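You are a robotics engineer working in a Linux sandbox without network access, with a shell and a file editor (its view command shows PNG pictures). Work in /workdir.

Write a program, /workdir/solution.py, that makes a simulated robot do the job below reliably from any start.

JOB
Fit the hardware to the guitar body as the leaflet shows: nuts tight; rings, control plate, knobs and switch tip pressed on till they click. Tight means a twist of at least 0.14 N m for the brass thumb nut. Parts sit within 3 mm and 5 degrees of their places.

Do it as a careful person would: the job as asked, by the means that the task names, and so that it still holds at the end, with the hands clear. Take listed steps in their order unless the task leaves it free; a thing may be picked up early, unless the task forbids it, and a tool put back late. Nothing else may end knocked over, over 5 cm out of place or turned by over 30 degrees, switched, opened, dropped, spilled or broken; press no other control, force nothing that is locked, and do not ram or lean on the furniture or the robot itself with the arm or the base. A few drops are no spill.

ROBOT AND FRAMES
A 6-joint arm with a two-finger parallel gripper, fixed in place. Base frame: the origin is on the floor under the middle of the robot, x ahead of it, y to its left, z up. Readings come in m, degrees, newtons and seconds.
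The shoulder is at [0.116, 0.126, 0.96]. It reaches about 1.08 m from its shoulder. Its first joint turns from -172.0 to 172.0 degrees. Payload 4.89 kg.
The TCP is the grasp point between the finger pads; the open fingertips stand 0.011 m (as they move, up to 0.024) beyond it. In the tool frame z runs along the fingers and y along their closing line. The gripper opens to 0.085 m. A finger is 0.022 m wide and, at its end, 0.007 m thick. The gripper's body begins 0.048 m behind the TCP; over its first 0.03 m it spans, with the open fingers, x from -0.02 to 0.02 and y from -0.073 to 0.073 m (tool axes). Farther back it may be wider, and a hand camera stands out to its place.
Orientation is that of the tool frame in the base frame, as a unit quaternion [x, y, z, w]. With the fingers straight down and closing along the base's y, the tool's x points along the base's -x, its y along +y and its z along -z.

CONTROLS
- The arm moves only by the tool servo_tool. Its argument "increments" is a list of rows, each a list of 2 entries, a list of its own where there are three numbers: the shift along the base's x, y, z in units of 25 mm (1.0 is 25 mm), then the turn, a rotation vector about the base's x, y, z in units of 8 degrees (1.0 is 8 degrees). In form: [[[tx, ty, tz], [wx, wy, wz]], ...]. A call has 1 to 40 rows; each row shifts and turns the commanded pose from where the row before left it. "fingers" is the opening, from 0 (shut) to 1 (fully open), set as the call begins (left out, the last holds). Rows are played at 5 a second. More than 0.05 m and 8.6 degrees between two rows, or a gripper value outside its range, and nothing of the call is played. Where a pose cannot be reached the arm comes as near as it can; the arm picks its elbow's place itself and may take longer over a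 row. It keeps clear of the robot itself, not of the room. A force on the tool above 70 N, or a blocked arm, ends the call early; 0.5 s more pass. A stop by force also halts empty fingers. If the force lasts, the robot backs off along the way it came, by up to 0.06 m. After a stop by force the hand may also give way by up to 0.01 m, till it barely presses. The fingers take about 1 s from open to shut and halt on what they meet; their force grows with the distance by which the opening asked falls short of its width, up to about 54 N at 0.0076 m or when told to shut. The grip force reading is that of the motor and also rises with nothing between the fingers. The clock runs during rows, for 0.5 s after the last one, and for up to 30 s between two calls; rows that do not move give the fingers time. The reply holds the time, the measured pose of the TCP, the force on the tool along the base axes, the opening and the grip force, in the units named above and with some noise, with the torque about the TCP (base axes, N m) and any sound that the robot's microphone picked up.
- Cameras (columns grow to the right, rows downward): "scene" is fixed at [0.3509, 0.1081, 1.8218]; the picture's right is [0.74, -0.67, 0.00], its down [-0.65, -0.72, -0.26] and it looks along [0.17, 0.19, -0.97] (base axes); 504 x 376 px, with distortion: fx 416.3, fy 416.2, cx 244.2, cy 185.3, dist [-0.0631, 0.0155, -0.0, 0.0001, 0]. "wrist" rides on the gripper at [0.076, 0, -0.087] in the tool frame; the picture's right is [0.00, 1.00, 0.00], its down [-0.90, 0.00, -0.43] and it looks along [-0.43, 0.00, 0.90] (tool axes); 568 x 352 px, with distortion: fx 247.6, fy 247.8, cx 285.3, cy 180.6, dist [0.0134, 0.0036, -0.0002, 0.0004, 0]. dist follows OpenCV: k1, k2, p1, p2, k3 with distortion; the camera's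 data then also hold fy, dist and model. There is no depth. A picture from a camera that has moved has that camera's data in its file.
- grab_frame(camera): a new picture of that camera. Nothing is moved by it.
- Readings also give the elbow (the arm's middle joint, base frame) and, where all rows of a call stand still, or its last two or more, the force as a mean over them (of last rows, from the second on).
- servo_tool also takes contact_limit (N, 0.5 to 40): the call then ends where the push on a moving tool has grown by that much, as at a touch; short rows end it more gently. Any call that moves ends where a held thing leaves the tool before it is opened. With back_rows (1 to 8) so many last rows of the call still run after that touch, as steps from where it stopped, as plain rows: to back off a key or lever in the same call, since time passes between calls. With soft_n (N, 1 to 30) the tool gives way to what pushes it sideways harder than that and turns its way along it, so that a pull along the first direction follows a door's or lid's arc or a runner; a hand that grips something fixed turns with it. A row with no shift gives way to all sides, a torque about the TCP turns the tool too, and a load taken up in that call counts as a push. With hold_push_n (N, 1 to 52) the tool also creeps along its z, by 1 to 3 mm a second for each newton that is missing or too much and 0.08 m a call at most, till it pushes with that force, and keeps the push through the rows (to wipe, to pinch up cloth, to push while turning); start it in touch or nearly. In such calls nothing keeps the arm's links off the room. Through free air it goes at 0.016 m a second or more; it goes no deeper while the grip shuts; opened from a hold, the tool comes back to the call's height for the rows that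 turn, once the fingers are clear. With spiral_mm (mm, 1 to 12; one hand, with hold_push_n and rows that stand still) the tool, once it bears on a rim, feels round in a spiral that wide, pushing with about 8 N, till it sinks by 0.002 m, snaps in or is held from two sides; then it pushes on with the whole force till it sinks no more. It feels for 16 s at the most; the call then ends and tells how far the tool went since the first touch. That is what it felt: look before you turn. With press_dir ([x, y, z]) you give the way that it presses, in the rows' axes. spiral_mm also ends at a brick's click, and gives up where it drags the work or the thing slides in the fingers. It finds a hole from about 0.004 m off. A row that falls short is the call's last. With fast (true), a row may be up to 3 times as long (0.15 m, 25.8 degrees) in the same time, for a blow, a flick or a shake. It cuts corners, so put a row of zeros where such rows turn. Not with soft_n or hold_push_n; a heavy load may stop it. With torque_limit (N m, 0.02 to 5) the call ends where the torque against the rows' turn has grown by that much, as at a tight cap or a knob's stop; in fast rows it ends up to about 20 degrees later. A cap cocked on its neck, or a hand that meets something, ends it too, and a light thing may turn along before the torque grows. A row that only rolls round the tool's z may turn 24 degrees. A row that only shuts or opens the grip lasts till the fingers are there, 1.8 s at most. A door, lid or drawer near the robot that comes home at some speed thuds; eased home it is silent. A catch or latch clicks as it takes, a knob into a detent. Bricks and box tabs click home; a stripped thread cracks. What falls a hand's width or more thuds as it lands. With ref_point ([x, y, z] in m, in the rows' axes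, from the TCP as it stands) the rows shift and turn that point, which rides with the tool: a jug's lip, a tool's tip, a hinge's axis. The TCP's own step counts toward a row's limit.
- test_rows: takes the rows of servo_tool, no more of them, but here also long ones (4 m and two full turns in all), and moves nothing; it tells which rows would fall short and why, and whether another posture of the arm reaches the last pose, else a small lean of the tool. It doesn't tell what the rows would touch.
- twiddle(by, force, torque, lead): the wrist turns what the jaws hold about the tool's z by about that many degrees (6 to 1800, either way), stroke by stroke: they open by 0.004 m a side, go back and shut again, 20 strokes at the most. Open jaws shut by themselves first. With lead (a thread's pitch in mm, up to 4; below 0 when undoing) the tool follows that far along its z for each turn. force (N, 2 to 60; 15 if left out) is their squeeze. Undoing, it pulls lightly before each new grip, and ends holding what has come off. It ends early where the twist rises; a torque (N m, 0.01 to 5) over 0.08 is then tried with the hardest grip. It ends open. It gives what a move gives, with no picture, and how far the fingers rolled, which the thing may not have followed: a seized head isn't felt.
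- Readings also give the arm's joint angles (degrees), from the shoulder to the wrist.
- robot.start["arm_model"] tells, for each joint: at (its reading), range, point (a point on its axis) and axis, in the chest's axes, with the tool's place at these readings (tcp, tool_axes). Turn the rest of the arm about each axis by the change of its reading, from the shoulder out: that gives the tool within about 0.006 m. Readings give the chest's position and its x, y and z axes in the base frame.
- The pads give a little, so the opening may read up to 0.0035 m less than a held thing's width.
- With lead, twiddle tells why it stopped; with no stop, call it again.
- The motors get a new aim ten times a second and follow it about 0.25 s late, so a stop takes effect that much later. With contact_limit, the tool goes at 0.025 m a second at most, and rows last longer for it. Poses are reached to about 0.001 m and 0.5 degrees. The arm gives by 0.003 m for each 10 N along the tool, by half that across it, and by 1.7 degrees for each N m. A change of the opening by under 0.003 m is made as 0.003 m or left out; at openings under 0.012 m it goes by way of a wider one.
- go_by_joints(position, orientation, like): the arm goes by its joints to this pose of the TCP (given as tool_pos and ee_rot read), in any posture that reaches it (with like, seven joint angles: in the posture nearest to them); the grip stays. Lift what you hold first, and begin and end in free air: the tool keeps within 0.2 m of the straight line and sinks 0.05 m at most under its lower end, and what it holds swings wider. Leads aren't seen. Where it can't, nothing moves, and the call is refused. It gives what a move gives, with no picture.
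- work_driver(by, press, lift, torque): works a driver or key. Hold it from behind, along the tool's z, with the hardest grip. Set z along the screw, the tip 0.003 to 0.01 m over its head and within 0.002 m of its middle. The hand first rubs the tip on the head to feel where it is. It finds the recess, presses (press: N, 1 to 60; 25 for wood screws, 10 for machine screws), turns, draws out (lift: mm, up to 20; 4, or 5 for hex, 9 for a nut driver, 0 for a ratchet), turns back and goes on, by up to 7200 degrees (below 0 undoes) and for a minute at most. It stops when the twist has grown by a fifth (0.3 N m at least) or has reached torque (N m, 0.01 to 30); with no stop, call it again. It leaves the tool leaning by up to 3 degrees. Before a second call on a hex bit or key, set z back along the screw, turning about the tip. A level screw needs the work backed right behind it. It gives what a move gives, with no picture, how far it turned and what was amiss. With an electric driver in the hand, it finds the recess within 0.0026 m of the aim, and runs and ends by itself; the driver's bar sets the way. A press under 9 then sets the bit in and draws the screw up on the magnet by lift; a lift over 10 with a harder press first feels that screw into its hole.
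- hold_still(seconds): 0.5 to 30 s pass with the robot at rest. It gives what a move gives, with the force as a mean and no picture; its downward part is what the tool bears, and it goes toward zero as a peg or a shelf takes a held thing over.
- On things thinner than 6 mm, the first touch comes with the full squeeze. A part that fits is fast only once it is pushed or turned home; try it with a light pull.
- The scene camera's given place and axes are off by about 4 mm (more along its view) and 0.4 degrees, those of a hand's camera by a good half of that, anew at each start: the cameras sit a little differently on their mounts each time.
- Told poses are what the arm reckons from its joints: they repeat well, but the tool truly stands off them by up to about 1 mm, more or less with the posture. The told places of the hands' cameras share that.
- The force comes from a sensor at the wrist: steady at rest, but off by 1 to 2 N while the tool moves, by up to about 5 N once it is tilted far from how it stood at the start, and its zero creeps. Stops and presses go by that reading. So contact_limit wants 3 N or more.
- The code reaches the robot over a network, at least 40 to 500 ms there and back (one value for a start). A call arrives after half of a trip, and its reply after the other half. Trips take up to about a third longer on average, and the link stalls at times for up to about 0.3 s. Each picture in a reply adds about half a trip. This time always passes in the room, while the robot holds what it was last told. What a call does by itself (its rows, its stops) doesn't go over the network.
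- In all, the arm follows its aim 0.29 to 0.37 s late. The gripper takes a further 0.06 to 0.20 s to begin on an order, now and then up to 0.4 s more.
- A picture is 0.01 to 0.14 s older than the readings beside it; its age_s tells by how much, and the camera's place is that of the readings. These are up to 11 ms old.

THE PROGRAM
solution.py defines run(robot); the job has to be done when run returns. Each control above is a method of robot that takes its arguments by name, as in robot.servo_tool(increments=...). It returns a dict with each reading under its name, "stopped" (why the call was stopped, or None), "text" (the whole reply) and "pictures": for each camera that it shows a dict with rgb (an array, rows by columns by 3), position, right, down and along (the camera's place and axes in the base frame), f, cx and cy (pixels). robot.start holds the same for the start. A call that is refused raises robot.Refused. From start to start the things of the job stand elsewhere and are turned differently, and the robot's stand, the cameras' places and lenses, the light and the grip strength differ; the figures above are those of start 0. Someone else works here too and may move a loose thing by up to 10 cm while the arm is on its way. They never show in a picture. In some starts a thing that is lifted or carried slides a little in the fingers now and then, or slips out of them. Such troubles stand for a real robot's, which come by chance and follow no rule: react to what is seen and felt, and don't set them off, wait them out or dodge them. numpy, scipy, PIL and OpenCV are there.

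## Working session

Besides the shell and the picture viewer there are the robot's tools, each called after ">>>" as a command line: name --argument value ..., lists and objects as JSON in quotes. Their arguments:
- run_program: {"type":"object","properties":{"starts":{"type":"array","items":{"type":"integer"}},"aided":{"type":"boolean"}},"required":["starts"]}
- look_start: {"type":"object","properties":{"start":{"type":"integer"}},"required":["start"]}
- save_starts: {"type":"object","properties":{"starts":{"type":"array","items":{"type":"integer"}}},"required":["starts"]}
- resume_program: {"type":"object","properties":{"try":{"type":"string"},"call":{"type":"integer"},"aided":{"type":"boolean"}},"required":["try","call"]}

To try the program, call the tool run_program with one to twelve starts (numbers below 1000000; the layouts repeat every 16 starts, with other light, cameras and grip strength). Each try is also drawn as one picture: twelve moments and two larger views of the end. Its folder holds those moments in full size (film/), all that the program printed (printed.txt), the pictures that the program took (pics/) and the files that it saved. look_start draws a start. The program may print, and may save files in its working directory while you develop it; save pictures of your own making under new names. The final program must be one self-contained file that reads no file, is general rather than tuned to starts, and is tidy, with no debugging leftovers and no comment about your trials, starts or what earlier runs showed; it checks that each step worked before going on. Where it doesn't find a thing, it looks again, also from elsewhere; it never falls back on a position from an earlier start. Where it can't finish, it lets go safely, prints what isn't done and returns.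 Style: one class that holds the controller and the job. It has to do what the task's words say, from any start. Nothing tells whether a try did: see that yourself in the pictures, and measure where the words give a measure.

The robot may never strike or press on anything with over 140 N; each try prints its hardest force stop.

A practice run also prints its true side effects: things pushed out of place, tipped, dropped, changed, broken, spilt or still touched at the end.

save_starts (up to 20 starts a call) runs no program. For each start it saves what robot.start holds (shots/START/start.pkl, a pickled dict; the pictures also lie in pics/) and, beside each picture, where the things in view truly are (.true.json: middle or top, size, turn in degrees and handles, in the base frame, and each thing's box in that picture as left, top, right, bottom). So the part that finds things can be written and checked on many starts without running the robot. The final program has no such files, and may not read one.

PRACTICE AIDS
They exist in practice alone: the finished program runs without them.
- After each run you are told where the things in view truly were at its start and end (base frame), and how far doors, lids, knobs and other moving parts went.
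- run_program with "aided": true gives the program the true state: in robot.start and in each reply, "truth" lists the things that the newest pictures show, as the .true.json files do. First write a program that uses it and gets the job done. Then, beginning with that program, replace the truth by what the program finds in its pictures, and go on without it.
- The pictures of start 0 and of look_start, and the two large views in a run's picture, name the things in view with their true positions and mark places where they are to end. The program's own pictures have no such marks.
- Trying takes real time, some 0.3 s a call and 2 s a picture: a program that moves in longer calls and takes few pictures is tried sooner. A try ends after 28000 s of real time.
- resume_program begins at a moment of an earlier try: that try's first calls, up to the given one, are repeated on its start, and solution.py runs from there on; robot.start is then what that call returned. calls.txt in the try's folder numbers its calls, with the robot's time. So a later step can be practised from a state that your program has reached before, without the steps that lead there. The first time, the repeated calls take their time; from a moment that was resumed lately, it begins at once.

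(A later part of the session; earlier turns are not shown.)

View /workdir/dev/mos0.png

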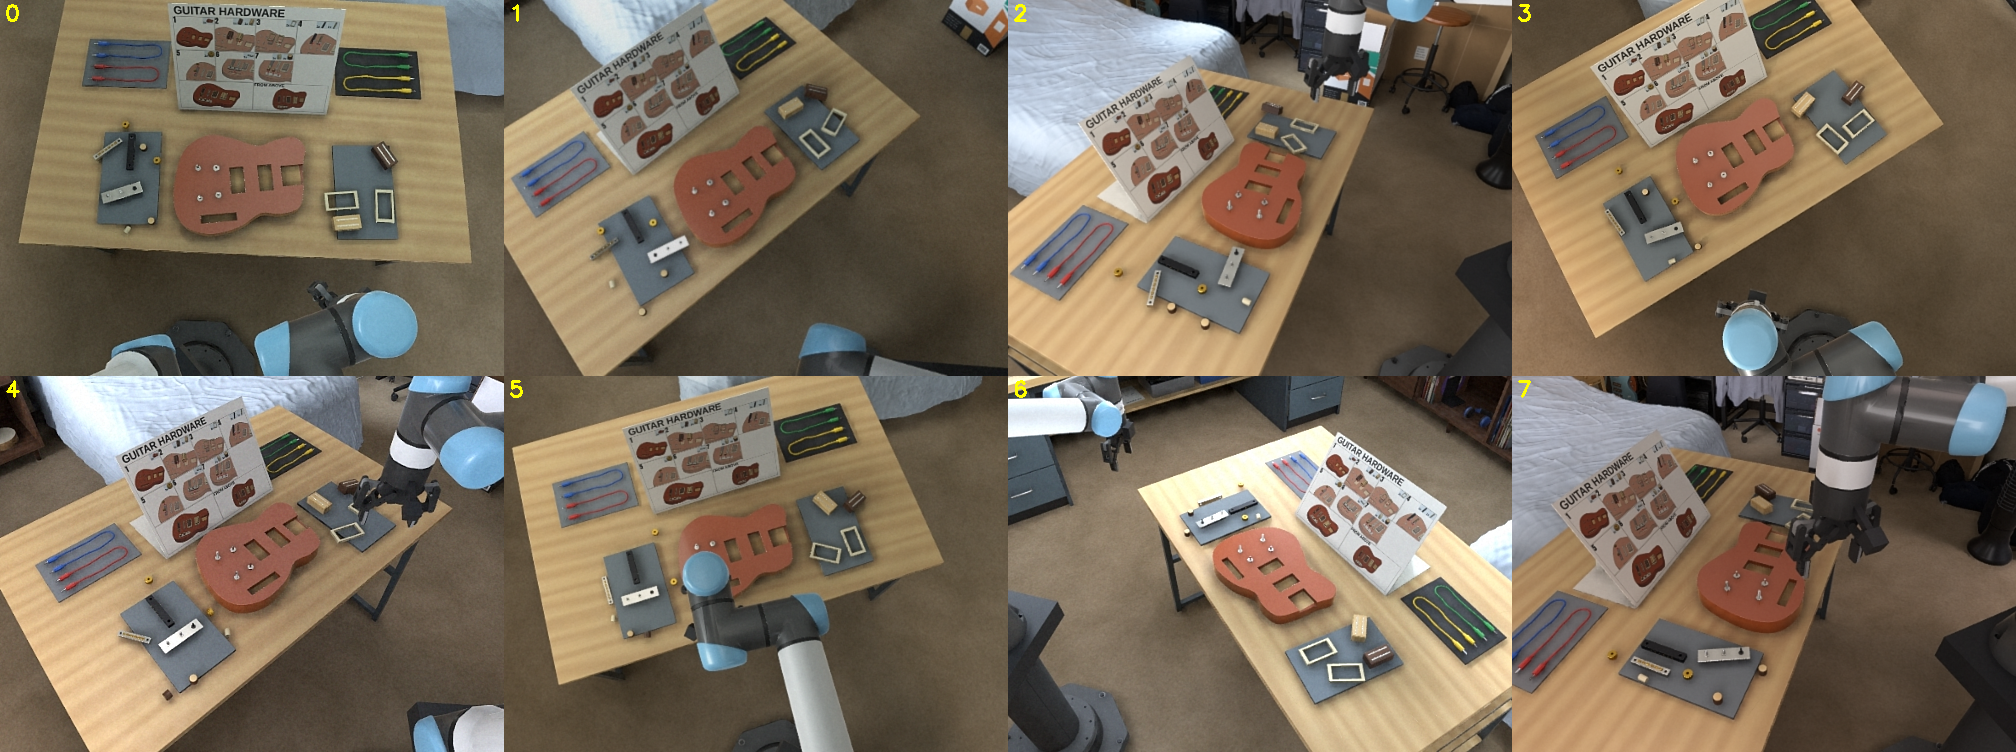

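View /workdir/dev/mos1.png

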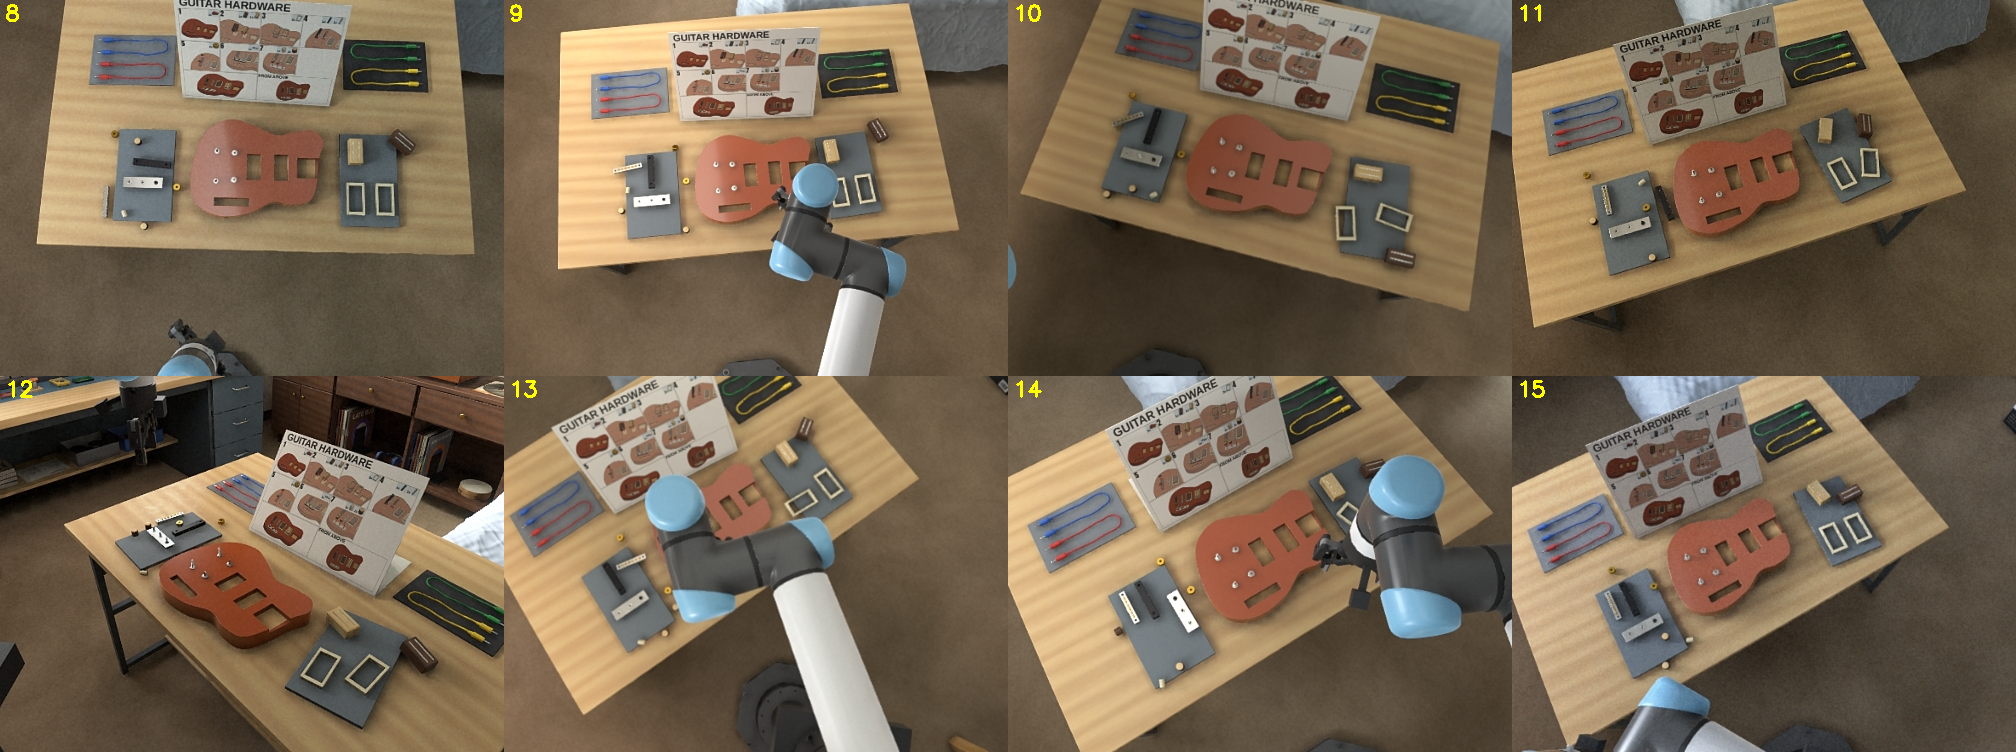

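```bash
cd /workdir; cat > dev/tr.py <<'E'
import json,numpy as np
from collections import defaultdict
R=defaultdict(list)
for s in range(16):
    T=json.load(open(f'shots/{s}/pics/000_scene.true.json'))['things']
    b=[t for t in T if t['name']=='guitar body'][0]
    a=np.radians(b['yaw']);c=np.array(b['centre'][:2])
    M=np.array([[np.cos(a),np.sin(a)],[-np.sin(a),np.cos(a)]])
    print(s,b['centre'],b['yaw'],b['size'],len(T))
    for t in T:
        if t is b: continue
        R[t['name']].append((s,np.round(M@(np.array(t['centre'][:2])-c),3).tolist(),t['centre'][2],(t['yaw']-b['yaw']+180)%360-180,t['tilt'],t['foot_top_z'],t['size'],round(float(np.hypot(*t['centre'][:2])),2)))
for n,v in R.items():
    print(n)
    for x in v: print('  ',*x)
E
python3 dev/tr.py
```

```text
0 [0.547, 0.335, 0.773] -37.0 [0.357, 0.27, 0.065] 14
1 [0.588, 0.497, 0.773] -48.0 [0.357, 0.27, 0.065] 13
2 [0.565, 0.473, 0.773] -42.0 [0.357, 0.27, 0.065] 14
3 [0.665, 0.501, 0.773] -45.0 [0.357, 0.27, 0.065] 14
4 [0.562, 0.471, 0.773] -47.0 [0.357, 0.27, 0.065] 14
5 [0.579, 0.488, 0.773] -45.0 [0.357, 0.27, 0.065] 14
6 [0.697, 0.406, 0.773] -41.0 [0.357, 0.27, 0.065] 14
7 [0.541, 0.381, 0.773] -45.0 [0.357, 0.27, 0.065] 14
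8 [0.721, 0.488, 0.773] -45.0 [0.357, 0.27, 0.065] 13
9 [0.615, 0.523, 0.773] -45.0 [0.357, 0.27, 0.065] 14
10 [0.685, 0.452, 0.773] -45.0 [0.357, 0.27, 0.065] 13
11 [0.685, 0.452, 0.773] -45.0 [0.357, 0.27, 0.065] 13
12 [0.578, 0.361, 0.773] -48.0 [0.357, 0.27, 0.065] 14
13 [0.63, 0.397, 0.773] -45.0 [0.357, 0.27, 0.065] 14
14 [0.615, 0.452, 0.773] -45.0 [0.357, 0.27, 0.065] 13
15 [0.589, 0.441, 0.773] -45.0 [0.357, 0.27, 0.065] 13
maple pickup
   0 [0.262, -0.137] 0.762 90.0 0 [0.749, 0.775] [0.036, 0.07, 0.026] 0.68
   1 [0.284, 0.105] 0.762 88.0 0 [0.749, 0.775] [0.036, 0.07, 0.026] 0.93
   2 [0.273, 0.081] 0.762 -5.0 0 [0.749, 0.775] [0.036, 0.07, 0.026] 0.89
   3 [0.252, 0.032] 0.762 107.0 0 [0.749, 0.775] [0.036, 0.07, 0.026] 0.93
   4 [0.269, 0.039] 0.762 2.0 0 [0.749, 0.775] [0.036, 0.07, 0.026] 0.83
   5 [0.31, 0.069] 0.762 27.0 0 [0.749, 0.775] [0.036, 0.07, 0.026] 0.9
   6 [0.288, 0.076] 0.762 44.0 0 [0.749, 0.775] [0.036, 0.07, 0.026] 1.0
   7 [0.292, 0.108] 0.762 -30.0 0 [0.749, 0.775] [0.036, 0.07, 0.026] 0.86
   8 [0.27, 0.055] 0.762 0.0 0 [0.749, 0.775] [0.036, 0.07, 0.026] 1.01
   9 [0.244, 0.057] 0.762 3.0 0 [0.749, 0.775] [0.036, 0.07, 0.026] 0.92
   10 [0.281, 0.063] 0.762 95.0 0 [0.749, 0.775] [0.036, 0.07, 0.026] 0.97
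   11 [0.284, 0.069] 0.762 155.0 0 [0.749, 0.775] [0.036, 0.07, 0.026] 0.98
   12 [0.235, 0.123] 0.762 -99.0 0 [0.749, 0.775] [0.036, 0.07, 0.026] 0.87
   13 [0.303, 0.051] 0.762 -2.0 0 [0.749, 0.775] [0.036, 0.07, 0.026] 0.91
   14 [0.255, 0.066] 0.762 -2.0 0 [0.749, 0.775] [0.036, 0.07, 0.026] 0.9
   15 [0.325, 0.041] 0.762 -176.0 0 [0.749, 0.775] [0.036, 0.07, 0.026] 0.88
walnut pickup
   0 [0.396, 0.036] 0.762 25.0 0 [0.749, 0.775] [0.036, 0.07, 0.026] 0.89
   1 [0.386, 0.104] 0.761 -134.0 13 [0.74, 0.782] [0.036, 0.07, 0.026] 0.97
   2 [0.415, 0.114] 0.757 -9.0 17 [0.74, 0.775] [0.036, 0.07, 0.026] 0.99
   3 [0.404, -0.016] 0.762 -71.0 0 [0.749, 0.775] [0.036, 0.07, 0.026] 0.96
   4 [0.403, 0.035] 0.76 -97.0 11 [0.74, 0.78] [0.036, 0.07, 0.026] 0.88
   5 [0.402, 0.045] 0.76 -65.0 11 [0.74, 0.781] [0.036, 0.07, 0.026] 0.93
   6 [0.38, 0.057] 0.762 -10.0 0 [0.749, 0.775] [0.036, 0.07, 0.026] 1.04
   7 [0.372, 0.126] 0.762 148.0 0 [0.749, 0.775] [0.036, 0.07, 0.026] 0.92
   8 [0.402, 0.086] 0.76 -126.0 11 [0.74, 0.78] [0.036, 0.07, 0.026] 1.1
   9 [0.402, 0.115] 0.753 -159.0 0 [0.74, 0.766] [0.036, 0.07, 0.026] 1.03
   10 [0.401, -0.135] 0.762 -90.0 0 [0.749, 0.775] [0.036, 0.07, 0.026] 0.88
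   11 [0.398, 0.05] 0.76 -22.0 13 [0.74, 0.78] [0.036, 0.07, 0.026] 1.02
   12 [0.392, 0.181] 0.758 78.0 7 [0.74, 0.776] [0.036, 0.07, 0.026] 0.99
   13 [0.397, 0.087] 0.761 123.0 13 [0.74, 0.782] [0.036, 0.07, 0.026] 0.99
   14 [0.387, 0.055] 0.76 -98.0 11 [0.74, 0.779] [0.036, 0.07, 0.026] 0.95
   15 [0.403, -0.01] 0.762 -91.0 0 [0.749, 0.775] [0.036, 0.07, 0.026] 0.88
bridge
   0 [-0.356, 0.13] 0.756 122.0 0 [0.749, 0.763] [0.014, 0.088, 0.014] 0.74
   1 [-0.391, 0.059] 0.754 89.0 9 [0.74, 0.768] [0.014, 0.088, 0.014] 0.91
   2 [-0.376, 0.105] 0.756 -70.0 0 [0.749, 0.763] [0.014, 0.088, 0.014] 0.88
   3 [-0.397, 0.014] 0.756 6.0 0 [0.749, 0.763] [0.014, 0.088, 0.014] 0.88
   4 [-0.394, -0.012] 0.755 35.0 16 [0.74, 0.769] [0.014, 0.088, 0.014] 0.8
   5 [-0.399, 0.006] 0.747 -178.0 0 [0.74, 0.754] [0.014, 0.088, 0.014] 0.83
   6 [-0.399, 0.025] 0.747 -27.0 90 [0.74, 0.754] [0.014, 0.088, 0.014] 0.8
   7 [-0.353, 0.105] 0.756 0.0 0 [0.749, 0.763] [0.014, 0.088, 0.014] 0.79
   8 [-0.413, -0.099] 0.747 159.0 90 [0.74, 0.754] [0.014, 0.088, 0.014] 0.8
   9 [-0.38, 0.065] 0.756 -82.0 0 [0.749, 0.763] [0.014, 0.088, 0.014] 0.93
   10 [-0.38, 0.051] 0.756 -54.0 0 [0.749, 0.763] [0.014, 0.088, 0.014] 0.88
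   11 [-0.354, 0.053] 0.756 0.0 0 [0.749, 0.763] [0.014, 0.088, 0.014] 0.88
   12 [-0.382, 0.052] 0.756 -5.0 0 [0.749, 0.763] [0.014, 0.088, 0.014] 0.77
   13 [-0.259, 0.04] 0.756 78.0 0 [0.749, 0.763] [0.014, 0.088, 0.014] 0.77
   14 [-0.355, 0.052] 0.756 0.0 0 [0.749, 0.763] [0.014, 0.088, 0.014] 0.84
   15 [-0.344, 0.029] 0.756 0.0 0 [0.749, 0.763] [0.014, 0.088, 0.014] 0.79
tailpiece
   0 [-0.293, 0.116] 0.755 -5.0 0 [0.749, 0.761] [0.018, 0.104, 0.012] 0.72
   1 [-0.298, 0.068] 0.755 -4.0 0 [0.749, 0.761] [0.018, 0.104, 0.012] 0.88
   2 [-0.306, 0.085] 0.755 -3.0 0 [0.749, 0.761] [0.018, 0.104, 0.012] 0.84
   3 [-0.327, 0.023] 0.755 0.0 0 [0.749, 0.761] [0.018, 0.104, 0.012] 0.87
   4 [-0.31, 0.012] 0.755 2.0 0 [0.749, 0.761] [0.018, 0.104, 0.012] 0.79
   5 [-0.309, 0.049] 0.755 0.0 0 [0.749, 0.761] [0.018, 0.104, 0.012] 0.84
   6 [-0.295, 0.094] 0.755 -4.0 0 [0.749, 0.761] [0.018, 0.104, 0.012] 0.86
   7 [-0.308, 0.101] 0.755 0.0 0 [0.749, 0.761] [0.018, 0.104, 0.012] 0.78
   8 [-0.29, 0.01] 0.755 85.0 0 [0.749, 0.761] [0.018, 0.104, 0.012] 0.87
   9 [-0.31, 0.048] 0.755 0.0 0 [0.749, 0.761] [0.018, 0.104, 0.012] 0.89
   10 [-0.31, 0.049] 0.755 0.0 0 [0.749, 0.761] [0.018, 0.104, 0.012] 0.87
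   11 [-0.208, 0.001] 0.746 -172.0 0 [0.74, 0.752] [0.018, 0.104, 0.012] 0.81
   12 [-0.303, 0.068] 0.755 0.0 0 [0.749, 0.761] [0.018, 0.104, 0.012] 0.76
   13 [-0.326, 0.028] 0.755 0.0 0 [0.749, 0.761] [0.018, 0.104, 0.012] 0.77
   14 [-0.31, 0.049] 0.755 0.0 0 [0.749, 0.761] [0.018, 0.104, 0.012] 0.83
   15 [-0.299, 0.025] 0.755 0.0 0 [0.749, 0.761] [0.018, 0.104, 0.012] 0.78
pickup ring
   0 [0.26, -0.076] 0.753 -92.0 0 [0.749, 0.758] [0.048, 0.088, 0.009] 0.72
   0 [0.372, -0.1] 0.753 172.0 0 [0.749, 0.758] [0.048, 0.088, 0.009] 0.78
   1 [0.265, -0.031] 0.753 2.0 0 [0.749, 0.758] [0.048, 0.088, 0.009] 0.79
   1 [0.362, -0.01] 0.753 113.0 0 [0.749, 0.758] [0.048, 0.088, 0.009] 0.85
   2 [0.248, -0.02] 0.753 137.0 0 [0.749, 0.758] [0.048, 0.088, 0.009] 0.79
   2 [0.358, -0.024] 0.753 173.0 0 [0.749, 0.758] [0.048, 0.088, 0.009] 0.84
   3 [0.27, -0.102] 0.753 -165.0 0 [0.749, 0.758] [0.048, 0.088, 0.009] 0.82
   3 [0.365, -0.103] 0.753 98.0 0 [0.749, 0.758] [0.048, 0.088, 0.009] 0.87
   4 [0.251, -0.095] 0.753 74.0 0 [0.749, 0.758] [0.048, 0.088, 0.009] 0.7
   4 [0.377, -0.044] 0.753 94.0 0 [0.749, 0.758] [0.048, 0.088, 0.009] 0.8
   5 [0.257, -0.084] 0.753 -122.0 0 [0.749, 0.758] [0.048, 0.088, 0.009] 0.74
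   5 [0.351, -0.075] 0.753 0.0 0 [0.749, 0.758] [0.048, 0.088, 0.009] 0.8
   6 [0.277, -0.057] 0.753 -10.0 0 [0.749, 0.758] [0.048, 0.088, 0.009] 0.89
   6 [0.365, -0.039] 0.753 -34.0 0 [0.749, 0.758] [0.048, 0.088, 0.009] 0.96
   7 [0.256, -0.033] 0.753 68.0 0 [0.749, 0.758] [0.048, 0.088, 0.009] 0.72
   7 [0.351, -0.022] 0.753 0.0 0 [0.749, 0.758] [0.048, 0.088, 0.009] 0.78
   8 [0.27, -0.075] 0.753 0.0 0 [0.749, 0.758] [0.048, 0.088, 0.009] 0.89
   8 [0.35, -0.074] 0.753 0.0 0 [0.749, 0.758] [0.048, 0.088, 0.009] 0.94
   9 [0.25, -0.072] 0.753 3.0 0 [0.749, 0.758] [0.048, 0.088, 0.009] 0.8
   9 [0.331, -0.068] 0.753 3.0 0 [0.749, 0.758] [0.048, 0.088, 0.009] 0.84
   10 [0.251, -0.081] 0.753 -166.0 0 [0.749, 0.758] [0.048, 0.088, 0.009] 0.83
   10 [0.369, -0.035] 0.753 -97.0 0 [0.749, 0.758] [0.048, 0.088, 0.009] 0.94
   11 [0.28, -0.068] 0.753 7.0 0 [0.749, 0.758] [0.048, 0.088, 0.009] 0.86
   11 [0.368, -0.062] 0.753 -21.0 0 [0.749, 0.758] [0.048, 0.088, 0.009] 0.91
   12 [0.287, 0.002] 0.753 18.0 0 [0.749, 0.758] [0.048, 0.088, 0.009] 0.79
   12 [0.356, 0.062] 0.753 -173.0 0 [0.749, 0.758] [0.048, 0.088, 0.009] 0.87
   13 [0.246, -0.098] 0.753 87.0 0 [0.749, 0.758] [0.048, 0.088, 0.009] 0.75
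   13 [0.351, -0.096] 0.753 0.0 0 [0.749, 0.758] [0.048, 0.088, 0.009] 0.81
   14 [0.256, -0.037] 0.753 18.0 0 [0.749, 0.758] [0.048, 0.088, 0.009] 0.81
   14 [0.331, -0.066] 0.753 -2.0 0 [0.749, 0.758] [0.048, 0.088, 0.009] 0.82
   15 [0.283, -0.102] 0.753 -7.0 0 [0.749, 0.758] [0.048, 0.088, 0.009] 0.74
   15 [0.362, -0.112] 0.753 -7.0 0 [0.749, 0.758] [0.048, 0.088, 0.009] 0.77
brass thumb nut
   0 [-0.221, 0.082] 0.755 -92.0 0 [0.749, 0.762] [0.02, 0.02, 0.013] 0.68
   0 [-0.308, 0.201] 0.746 149.0 0 [0.74, 0.753] [0.02, 0.02, 0.013] 0.8
   1 [-0.249, 0.041] 0.755 -4.0 0 [0.749, 0.762] [0.02, 0.02, 0.013] 0.84
   1 [-0.375, 0.106] 0.755 -129.0 0 [0.749, 0.762] [0.02, 0.02, 0.013] 0.94
   2 [-0.339, 0.006] 0.755 -3.0 0 [0.749, 0.762] [0.02, 0.02, 0.013] 0.77
   2 [-0.369, 0.21] 0.746 -67.0 0 [0.74, 0.753] [0.02, 0.02, 0.013] 0.98
   3 [-0.22, -0.022] 0.746 160.0 0 [0.74, 0.753] [0.02, 0.02, 0.013] 0.81
   3 [-0.32, 0.146] 0.746 -1.0 0 [0.74, 0.753] [0.02, 0.02, 0.013] 0.99
   4 [-0.214, -0.065] 0.749 -93.0 90 [0.736, 0.762] [0.02, 0.02, 0.013] 0.69
   4 [-0.283, 0.116] 0.746 88.0 0 [0.74, 0.753] [0.02, 0.02, 0.013] 0.88
   5 [-0.204, -0.029] 0.746 -152.0 0 [0.74, 0.753] [0.02, 0.02, 0.013] 0.74
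   5 [-0.218, 0.14] 0.746 -154.0 0 [0.74, 0.753] [0.02, 0.02, 0.013] 0.91
   6 [-0.245, 0.067] 0.755 -4.0 0 [0.749, 0.762] [0.02, 0.02, 0.013] 0.83
   6 [-0.405, 0.157] 0.746 -45.0 0 [0.74, 0.753] [0.02, 0.02, 0.013] 0.93
   7 [-0.341, 0.024] 0.755 -18.0 0 [0.749, 0.762] [0.02, 0.02, 0.013] 0.71
   7 [-0.355, 0.201] 0.746 -100.0 0 [0.74, 0.753] [0.02, 0.02, 0.013] 0.89
   8 [-0.218, -0.053] 0.746 23.0 0 [0.74, 0.753] [0.02, 0.02, 0.013] 0.8
   8 [-0.403, 0.095] 0.746 -39.0 0 [0.74, 0.753] [0.02, 0.02, 0.013] 0.98
   9 [-0.206, 0.009] 0.746 91.0 0 [0.74, 0.753] [0.02, 0.02, 0.013] 0.83
   9 [-0.232, 0.119] 0.748 25.0 29 [0.736, 0.76] [0.02, 0.02, 0.013] 0.94
   10 [-0.211, -0.007] 0.746 -66.0 0 [0.74, 0.753] [0.02, 0.02, 0.013] 0.8
   10 [-0.396, 0.124] 0.749 3.0 90 [0.736, 0.762] [0.02, 0.02, 0.013] 0.96
   11 [-0.257, -0.002] 0.755 45.0 0 [0.749, 0.762] [0.02, 0.02, 0.013] 0.81
   11 [-0.397, 0.148] 0.746 41.0 0 [0.74, 0.753] [0.02, 0.02, 0.013] 0.98
   12 [-0.336, 0.057] 0.755 90.0 0 [0.749, 0.762] [0.02, 0.02, 0.013] 0.76
   12 [-0.281, 0.167] 0.746 50.0 0 [0.74, 0.753] [0.02, 0.02, 0.013] 0.85
   13 [-0.218, -0.089] 0.746 109.0 0 [0.74, 0.753] [0.02, 0.02, 0.013] 0.64
   13 [-0.249, 0.123] 0.746 -123.0 0 [0.74, 0.753] [0.02, 0.02, 0.013] 0.85
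   14 [-0.205, 0.016] 0.746 179.0 0 [0.74, 0.753] [0.02, 0.02, 0.013] 0.78
   14 [-0.235, 0.122] 0.746 4.0 0 [0.74, 0.753] [0.02, 0.02, 0.013] 0.88
   15 [-0.226, 0.022] 0.755 -131.0 0 [0.749, 0.762] [0.02, 0.02, 0.013] 0.76
   15 [-0.31, 0.13] 0.746 23.0 0 [0.74, 0.753] [0.02, 0.02, 0.013] 0.88
control plate
   0 [-0.318, 0.0] 0.764 12.0 0 [0.749, 0.779] [0.108, 0.03, 0.03] 0.6
   1 [-0.255, -0.045] 0.764 171.0 0 [0.749, 0.779] [0.108, 0.03, 0.03] 0.76
   2 [-0.26, -0.031] 0.764 6.0 0 [0.749, 0.779] [0.108, 0.03, 0.03] 0.72
   3 [-0.29, -0.086] 0.764 -12.0 0 [0.749, 0.779] [0.108, 0.03, 0.03] 0.76
   4 [-0.307, -0.081] 0.764 2.0 0 [0.749, 0.779] [0.108, 0.03, 0.03] 0.7
   5 [-0.309, -0.045] 0.764 0.0 0 [0.749, 0.779] [0.108, 0.03, 0.03] 0.75
   6 [-0.297, -0.025] 0.764 -91.0 0 [0.749, 0.779] [0.108, 0.03, 0.03] 0.74
   7 [-0.272, -0.024] 0.764 -63.0 0 [0.749, 0.779] [0.108, 0.03, 0.03] 0.65
   8 [-0.31, -0.045] 0.764 0.0 0 [0.749, 0.779] [0.108, 0.03, 0.03] 0.82
   9 [-0.31, -0.045] 0.764 0.0 0 [0.749, 0.779] [0.108, 0.03, 0.03] 0.8
   10 [-0.31, -0.044] 0.764 0.0 0 [0.749, 0.779] [0.108, 0.03, 0.03] 0.77
   11 [-0.31, -0.044] 0.764 0.0 0 [0.749, 0.779] [0.108, 0.03, 0.03] 0.77
   12 [-0.303, -0.024] 0.764 0.0 0 [0.749, 0.779] [0.108, 0.03, 0.03] 0.67
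   13 [-0.326, -0.066] 0.764 0.0 0 [0.749, 0.779] [0.108, 0.03, 0.03] 0.68
   14 [-0.248, -0.023] 0.764 91.0 0 [0.749, 0.779] [0.108, 0.03, 0.03] 0.74
   15 [-0.3, -0.068] 0.764 0.0 0 [0.749, 0.779] [0.108, 0.03, 0.03] 0.69
wooden knob
   0 [-0.257, 0.125] 0.757 85.0 0 [0.749, 0.765] [0.019, 0.019, 0.016] 0.72
   0 [-0.242, -0.082] 0.757 69.0 0 [0.749, 0.765] [0.019, 0.019, 0.016] 0.51
   1 [-0.395, -0.14] 0.748 52.0 0 [0.74, 0.756] [0.019, 0.019, 0.016] 0.73
   1 [-0.297, -0.094] 0.757 75.0 0 [0.749, 0.765] [0.019, 0.019, 0.016] 0.73
   2 [-0.405, -0.035] 0.748 74.0 0 [0.74, 0.756] [0.019, 0.019, 0.016] 0.76
   2 [-0.4, 0.049] 0.748 89.0 0 [0.74, 0.756] [0.019, 0.019, 0.016] 0.83
   3 [-0.279, 0.045] 0.757 -122.0 0 [0.749, 0.765] [0.019, 0.019, 0.016] 0.88
   3 [-0.227, -0.169] 0.748 -54.0 0 [0.74, 0.756] [0.019, 0.019, 0.016] 0.66
   4 [-0.343, -0.186] 0.757 130.0 0 [0.749, 0.765] [0.019, 0.019, 0.016] 0.63
   4 [-0.406, -0.178] 0.749 -85.0 90 [0.736, 0.761] [0.019, 0.019, 0.016] 0.67
   5 [-0.319, -0.159] 0.749 167.0 90 [0.736, 0.761] [0.019, 0.019, 0.016] 0.65
   5 [-0.363, -0.144] 0.757 -75.0 0 [0.749, 0.765] [0.019, 0.019, 0.016] 0.68
   6 [-0.3, -0.119] 0.748 154.0 0 [0.74, 0.756] [0.019, 0.019, 0.016] 0.65
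   6 [-0.368, -0.066] 0.757 165.0 0 [0.749, 0.765] [0.019, 0.019, 0.016] 0.71
   7 [-0.27, -0.11] 0.748 -105.0 0 [0.74, 0.756] [0.019, 0.019, 0.016] 0.56
   7 [-0.367, -0.054] 0.757 -89.0 0 [0.749, 0.765] [0.019, 0.019, 0.016] 0.65
   8 [-0.301, -0.163] 0.748 -86.0 0 [0.74, 0.756] [0.019, 0.019, 0.016] 0.71
   8 [-0.333, 0.071] 0.757 -78.0 0 [0.749, 0.765] [0.019, 0.019, 0.016] 0.94
   9 [-0.404, -0.064] 0.748 138.0 0 [0.74, 0.756] [0.019, 0.019, 0.016] 0.82
   9 [-0.215, -0.14] 0.748 152.0 0 [0.74, 0.756] [0.019, 0.019, 0.016] 0.68
   10 [-0.367, -0.163] 0.748 -64.0 0 [0.74, 0.756] [0.019, 0.019, 0.016] 0.67
   10 [-0.303, -0.133] 0.757 100.0 0 [0.749, 0.765] [0.019, 0.019, 0.016] 0.69
   11 [-0.272, -0.141] 0.757 -76.0 0 [0.749, 0.765] [0.019, 0.019, 0.016] 0.67
   11 [-0.402, 0.008] 0.748 -113.0 0 [0.74, 0.756] [0.019, 0.019, 0.016] 0.85
   12 [-0.375, -0.069] 0.757 16.0 0 [0.749, 0.765] [0.019, 0.019, 0.016] 0.65
   12 [-0.382, -0.022] 0.757 -21.0 0 [0.749, 0.765] [0.019, 0.019, 0.016] 0.7
   13 [-0.225, -0.141] 0.748 111.0 0 [0.74, 0.756] [0.019, 0.019, 0.016] 0.59
   13 [-0.289, -0.186] 0.748 154.0 0 [0.74, 0.756] [0.019, 0.019, 0.016] 0.55
   14 [-0.316, -0.135] 0.757 -120.0 0 [0.749, 0.765] [0.019, 0.019, 0.016] 0.65
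   14 [-0.405, 0.016] 0.749 91.0 90 [0.736, 0.761] [0.019, 0.019, 0.016] 0.82
   15 [-0.291, -0.186] 0.748 40.0 0 [0.74, 0.756] [0.019, 0.019, 0.016] 0.57
   15 [-0.258, -0.12] 0.757 158.0 0 [0.749, 0.765] [0.019, 0.019, 0.016] 0.63
switch tip
   0 [-0.309, -0.097] 0.746 -39.0 90 [0.738, 0.754] [0.012, 0.012, 0.019] 0.51
   1 [-0.422, -0.033] 0.746 -15.0 90 [0.738, 0.754] [0.012, 0.012, 0.019] 0.84
   2 [-0.329, -0.095] 0.755 -106.0 90 [0.749, 0.761] [0.012, 0.012, 0.019] 0.67
   3 [-0.309, -0.168] 0.755 162.0 90 [0.749, 0.761] [0.012, 0.012, 0.019] 0.68
   4 [-0.212, -0.135] 0.746 151.0 90 [0.738, 0.754] [0.012, 0.012, 0.019] 0.62
   5 [-0.403, -0.081] 0.746 165.0 90 [0.74, 0.752] [0.012, 0.012, 0.019] 0.75
   6 [-0.226, 0.107] 0.755 -148.0 90 [0.749, 0.761] [0.012, 0.012, 0.019] 0.87
   7 [-0.383, 0.103] 0.755 86.0 90 [0.749, 0.761] [0.012, 0.012, 0.019] 0.8
   8 [-0.357, -0.131] 0.755 -58.0 90 [0.749, 0.761] [0.012, 0.012, 0.019] 0.75
   9 [-0.383, -0.004] 0.755 -171.0 90 [0.749, 0.761] [0.012, 0.012, 0.019] 0.86
   10 [-0.246, -0.134] 0.755 159.0 90 [0.749, 0.761] [0.012, 0.012, 0.019] 0.67
   11 [-0.253, 0.074] 0.755 26.0 90 [0.749, 0.761] [0.012, 0.012, 0.019] 0.88
   12 [-0.207, -0.13] 0.746 -50.0 90 [0.738, 0.754] [0.012, 0.012, 0.019] 0.55
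   13 [-0.356, -0.168] 0.755 -36.0 90 [0.749, 0.761] [0.012, 0.012, 0.019] 0.59
   14 [-0.37, -0.148] 0.755 -112.0 90 [0.749, 0.761] [0.012, 0.012, 0.019] 0.66
   15 [-0.207, -0.156] 0.746 -108.0 90 [0.738, 0.754] [0.012, 0.012, 0.019] 0.58
pickup board
   0 [0.328, -0.053] 0.744 -5.0 0 [0.74, 0.749] [0.16, 0.26, 0.009] 0.78
   2 [0.307, 0.003] 0.744 -5.0 0 [0.74, 0.749] [0.16, 0.26, 0.009] 0.84
   4 [0.313, -0.034] 0.744 2.0 0 [0.74, 0.749] [0.16, 0.26, 0.009] 0.78
   9 [0.288, -0.015] 0.744 3.0 0 [0.74, 0.749] [0.16, 0.26, 0.009] 0.87
hardware board
   3 [-0.326, -0.046] 0.744 0.0 0 [0.74, 0.749] [0.16, 0.26, 0.009] 0.81
   5 [-0.31, -0.02] 0.744 0.0 0 [0.74, 0.749] [0.16, 0.26, 0.009] 0.77
   6 [-0.299, 0.026] 0.744 -4.0 0 [0.74, 0.749] [0.16, 0.26, 0.009] 0.79
   7 [-0.308, 0.033] 0.744 0.0 0 [0.74, 0.749] [0.16, 0.26, 0.009] 0.71
   12 [-0.302, 0.0] 0.744 0.0 0 [0.74, 0.749] [0.16, 0.26, 0.009] 0.7
   13 [-0.326, -0.04] 0.744 0.0 0 [0.74, 0.749] [0.16, 0.26, 0.009] 0.7
```

```bash
cd /workdir; cat > dev/base.py <<'E'
import numpy as np, cv2, time, json
from scipy.spatial.transform import Rotation as Rot
CAM_P=np.array([0.076,0,-0.087])
def Rz(d): return Rot.from_euler('z',d,degrees=True).as_matrix()
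def Ry(d): return Rot.from_euler('y',d,degrees=True).as_matrix()
def Rx(d): return Rot.from_euler('x',d,degrees=True).as_matrix()
DOWN=np.diag([-1.,1,-1])
def down(yaw,pitch=0): return Rz(yaw)@Ry(-pitch)@DOWN
class B:
    def __init__(s,robot):
        s.r=robot; s.upd(robot.start); s.cp=s.p.copy(); s.cR=s.R.copy()
    def upd(s,o):
        s.o=o
        if 'tool_pos' in o:
            s.p=np.array(o['tool_pos']); s.R=Rot.from_quat(o['ee_rot']).as_matrix()
        return o
    def rows(s,p,R,step=0.04,ang=7.5,n=None):
        d=np.array(p)-s.cp; w=Rot.from_matrix(R@s.cR.T).as_rotvec(degrees=True)
        n=n or max(1,int(np.ceil(max(np.linalg.norm(d)/step,np.linalg.norm(w)/ang))))
        return [[(d/n/0.025).tolist(),(w/n/8).tolist()] for _ in range(n)]
    def move(s,p,R=None,step=0.04,ang=7.5,wait=0,**k):
        R=s.cR if R is None else R
        rows=s.rows(p,R,step,ang)+[[[0,0,0],[0,0,0]]]*wait
        while rows:
            o=s.upd(s.r.servo_tool(increments=rows[:40],**k)); rows=rows[40:]
            if o['stopped']: break
        if o['stopped']:
            s.cp=s.p.copy(); s.cR=s.R.copy()
        else:
            s.cp=np.array(p,float); s.cR=R
        print('move',np.round(p,4),'err',np.round((s.p-p)*1000,1),np.round(Rot.from_matrix(s.R@R.T).as_rotvec(degrees=True),2),o['stopped'],o['force'],o['grip_width'],o['t'],list(o['pictures']))
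        return o
    def look(s,cam,R):
        s.move(np.array(cam)-R@CAM_P,R,wait=1)
        o=s.r.grab_frame(camera='wrist')
        return o
E
cat dev/base.py > solution.py; cat >> solution.py <<'E'
def run(robot):
    b=B(robot)
    T=robot.start['truth']
    print(T)
    if isinstance(T,dict): T=T['things']
    body=[t for t in T if t['name']=='guitar body'][0]
    c=np.array(body['centre']); c[2]=0; yaw=body['yaw']; M=Rz(yaw)
    W=lambda x,y,z: c+M@np.array([x,y,z])
    b.move(b.p+[0,0,0.08])
    o=b.look(W(0,-0.12,1.2),down(yaw+90,0)); print(o['text'],o.keys())
    b.look(W(0,-0.02,1.10),down(yaw+90,35))
    for x in (-0.12,0,0.12):
        b.look(W(x,0.04,1.05),down(yaw+90,35))
    b.look(W(0,-0.05,1.05),down(yaw+90,0))
    b.look(W(-0.08,-0.08,0.94),down(yaw+90,0))
    b.look(W(0.04,-0.08,0.94),down(yaw+90,0))
    b.look(W(-0.06,-0.16,0.94),down(yaw+90,0))
    b.move(b.cp+[0,0,0.05])
    b.look(W(-0.3,-0.12,1.0),down(yaw+90,0))
    b.look(W(-0.3,0.03,0.91),down(yaw+90,0))
    b.look(W(-0.3,-0.11,0.91),down(yaw+90,0))
    b.move(b.cp+[0,0,0.1])
    b.look(W(0.32,-0.16,1.0),down(yaw+90,0))
    b.look(W(0.3,-0.17,0.92),down(yaw+90,0))
    b.look(W(0.39,-0.03,0.92),down(yaw+90,0))
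E
```

```text
(no output)
```

>>> run_program --starts '[0]' --aided true

```text
start 0: the program ran to its end; ended at 35 s after 33 calls; force stops 0; side effects: none; picture: runs/003_start0/film.png
truly, at the start (base frame, m): guitar body middle [0.547, 0.335, 0.773], turned -37.0 degrees; maple pickup middle [0.674, 0.068, 0.762], turned 53.0 degrees; walnut pickup middle [0.885, 0.126, 0.762], turned -12.0 degrees; bridge middle [0.341, 0.653, 0.756], turned 85.0 degrees; tailpiece middle [0.383, 0.604, 0.755], turned -42.0 degrees; pickup ring middle [0.709, 0.118, 0.753], turned -129.0 degrees; pickup ring middle [0.784, 0.031, 0.753], turned 135.0 degrees; brass thumb nut middle [0.42, 0.534, 0.755], turned -129.0 degrees; brass thumb nut middle [0.422, 0.681, 0.746], turned 112.0 degrees; control plate middle [0.293, 0.527, 0.764], turned -25.0 degrees; wooden knob middle [0.417, 0.589, 0.757], turned 48.0 degrees; wooden knob middle [0.304, 0.415, 0.757], turned 32.0 degrees; switch tip middle [0.242, 0.444, 0.746], turned -76.0 degrees; pickup board middle [0.777, 0.095, 0.744], turned -42.0 degrees
truly, at the end (base frame, m): guitar body middle [0.547, 0.335, 0.773], turned -37.0 degrees; maple pickup middle [0.674, 0.068, 0.762], turned 53.0 degrees; walnut pickup middle [0.885, 0.126, 0.762], turned -12.0 degrees; bridge middle [0.341, 0.653, 0.756], turned 85.0 degrees; tailpiece middle [0.383, 0.604, 0.755], turned -42.0 degrees; pickup ring middle [0.709, 0.118, 0.753], turned -129.0 degrees; pickup ring middle [0.784, 0.031, 0.753], turned 135.0 degrees; brass thumb nut middle [0.42, 0.534, 0.755], turned -129.0 degrees; brass thumb nut middle [0.422, 0.681, 0.746], turned 112.0 degrees; control plate middle [0.293, 0.527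, 0.764], turned -25.0 degrees; wooden knob middle [0.417, 0.589, 0.757], turned 48.0 degrees; wooden knob middle [0.304, 0.415, 0.757], turned 32.0 degrees; switch tip middle [0.242, 0.444, 0.746], turned -76.0 degrees; pickup board middle [0.777, 0.095, 0.744], turned -42.0 degrees; yellow plug middle [1.087, 0.216, 0.751], turned 45.0 degrees; yellow patch lead middle [1.026, 0.305, 0.748]
0.757], 'size': [0.019, 0.019, 0.016], 'yaw': 48.0, 'tilt': 0, 'foot_top_z': [0.749, 0.765]}, {'name': 'wooden knob', 'centre': [0.304, 0.415, 0.757], 'size': [0.019, 0.019, 0.016], 'yaw': 32.0, 'tilt': 0, 'foot_top_z': [0.749, 0.765]}, {'name': 'switch tip', 'centre': [0.242, 0.444, 0.746], 'size': [0.012, 0.012, 0.019], 'yaw': -76.0, 'tilt': 90, 'foot_top_z': [0.738, 0.754]}, {'name': 'pickup board', 'centre': [0.777, 0.095, 0.744], 'size': [0.16, 0.26, 0.009], 'yaw': -42.0, 'tilt': 0, 'foot_top_z': [0.74, 0.749]}]
move [ 0.4549 -0.0278  1.1101] err [-0.6  0.1  0.1] [ 0.   -0.11  0.  ] None [0.0, 0.3, -0.3] 0.0853 1.3 []
move [0.5205 0.2999 1.113 ] err [-0.3  0.9  0.1] [-0.1  -0.05 -0.28] None [-0.6, -0.1, -0.6] 0.0853 4.0 []
taken dict_keys(['stopped', 'text', 'taken', 'truth', 'pictures'])
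move [0.6025 0.4086 1.0723] err [-0.4 -0.6  0.7] [-0.19  0.06  0.  ] None [0.8, 1.1, 0.2] 0.0853 5.9 []
move [0.5427 0.5287 1.0223] err [-0.   0.2 -0. ] [-0.19  0.06  0.  ] None [0.9, 1.8, 0.6] 0.0853 7.7 []
move [0.6386 0.4565 1.0223] err [ 0.2 -0.9  0.5] [-0.19  0.06  0.  ] None [1.0, 2.3, -0.7] 0.0853 9.5 []
move [0.7344 0.3843 1.0223] err [ 0.5 -0.6 -0.3] [-0.26  0.03 -0.13] None [1.0, 2.1, -0.1] 0.0853 11.2 []
move [0.5626 0.3558 0.963 ] err [ 0.3 -0.7 -0. ] [-0.1  -0.05 -0.28] None [0.4, 0.4, -0.1] 0.0853 13.1 []
move [0.4807 0.38   0.853 ] err [-0.4 -0.7  0.3] [-0.1  -0.05 -0.28] None [-0.3, -0.3, 0.4] 0.0853 14.9 []
move [0.5765 0.3077 0.853 ] err [-0.3 -1.2  0.1] [-0.05  0.1  -0.28] None [-0.3, 0.5, 0.0] 0.0853 16.7 []
move [0.4485 0.304  0.853 ] err [-0.  -0.4 -0.5] [-0.1  -0.05 -0.28] None [0.1, 0.7, 0.0] 0.0853 18.4 []
move [0.4485 0.304  0.903 ] err [ 0.2 -0.6 -0.1] [-0.1  -0.05 -0.28] None [-0.2, 0.6, -0.2] 0.0853 19.6 []
move [0.2809 0.4804 0.913 ] err [-0.4 -1.1 -0.7] [-0.1  -0.05 -0.28] None [0.3, 0.5, 0.0] 0.0853 21.9 []
move [0.3712 0.6002 0.823 ] err [ 0.8 -0.7 -0.6] [-0.26  0.   -0.28] None [-0.1, 0.3, -0.1] 0.0853 23.9 []
move [0.2869 0.4884 0.823 ] err [ 0.2 -0.8 -0.2] [-0.1  -0.05 -0.28] None [-0.2, 0.6, -0.2] 0.0853 25.6 []
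move [0.2869 0.4884 0.923 ] err [-0.3 -0.8 -0.1] [-0.1  -0.05 -0.28] None [-0.3, 0.8, -0.2] 0.0853 27.0 []
move [0.752  0.0753 0.913 ] err [ 0.4 -0.8  0. ] [-0.1  -0.05 -0.28] None [-0.5, 0.2, 0.1] 0.0853 31.1 []
move [0.73   0.0794 0.833 ] err [ 1.1 -1.   0.2] [-0.1  -0.05 -0.28] None [-0.2, -0.1, 0.4] 0.0853 32.6 []
move [0.8862 0.137  0.833 ] err [ 0.  -0.5  0.3] [-0.1  -0.05 -0.28] None [-0.5, 0.2, 0.0] 0.0853 34.6 []
```

```bash
cd /workdir; ls runs/003_start0 runs/003_start0/pics; cat runs/003_start0/calls.txt | head -5; cat runs/003_start0/pics/*4_wrist.json; cat > dev/grid.py <<'E'
import sys,cv2,numpy as np
out,cols,scale=sys.argv[1],int(sys.argv[2]),float(sys.argv[3])
ims=[cv2.imread(f) for f in sys.argv[4:]]
h,w=ims[0].shape[:2]
ims=[cv2.resize(i,(int(w*scale),int(h*scale)),interpolation=cv2.INTER_CUBIC if scale>1 else cv2.INTER_AREA) for i in ims]
for i,f in zip(ims,sys.argv[4:]): cv2.putText(i,f.split('/')[-1][:-4],(4,14),0,0.5,(0,255,255),1)
while len(ims)%cols: ims.append(np.zeros_like(ims[0]))
cv2.imwrite(out,np.vstack([np.hstack(ims[i:i+cols]) for i in range(0,len(ims),cols)]))
E
f=($(ls runs/003_start0/pics/*wrist.png)); python3 dev/grid.py dev/a.png 2 1.7 ${f[@]:2:4}
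```

```text
runs/003_start0:
calls.txt
film
film.png
pics
printed.txt
solution.py

runs/003_start0/pics:
000_scene.json
000_scene.png
000_wrist.json
000_wrist.png
003_wrist.json
003_wrist.png
006_wrist.json
006_wrist.png
008_wrist.json
008_wrist.png
010_wrist.json
010_wrist.png
013_wrist.json
013_wrist.png
015_wrist.json
015_wrist.png
017_wrist.json
017_wrist.png
020_wrist.json
020_wrist.png
022_wrist.json
022_wrist.png
026_wrist.json
026_wrist.png
028_wrist.json
028_wrist.png
030_wrist.json
030_wrist.png
034_wrist.json
034_wrist.png
037_wrist.json
037_wrist.png
039_wrist.json
039_wrist.png
1 1.3 s servo_tool
2 4.0 s servo_tool
3 4.0 s grab_frame
4 5.9 s servo_tool
5 6.0 s grab_frame
{"position": [0.7076, 0.0144, 1.0004], "right": [-0.7955, 0.606, -0.0031], "down": [0.5464, 0.7193, 0.429], "along": [0.2622, 0.3395, -0.9034], "f": 247.6, "cx": 285.3, "cy": 180.6, "fy": 247.8, "dist": [0.0134, 0.0036, -0.0002, 0.0004, 0], "model": "radial", "age_s": 0.027}
```

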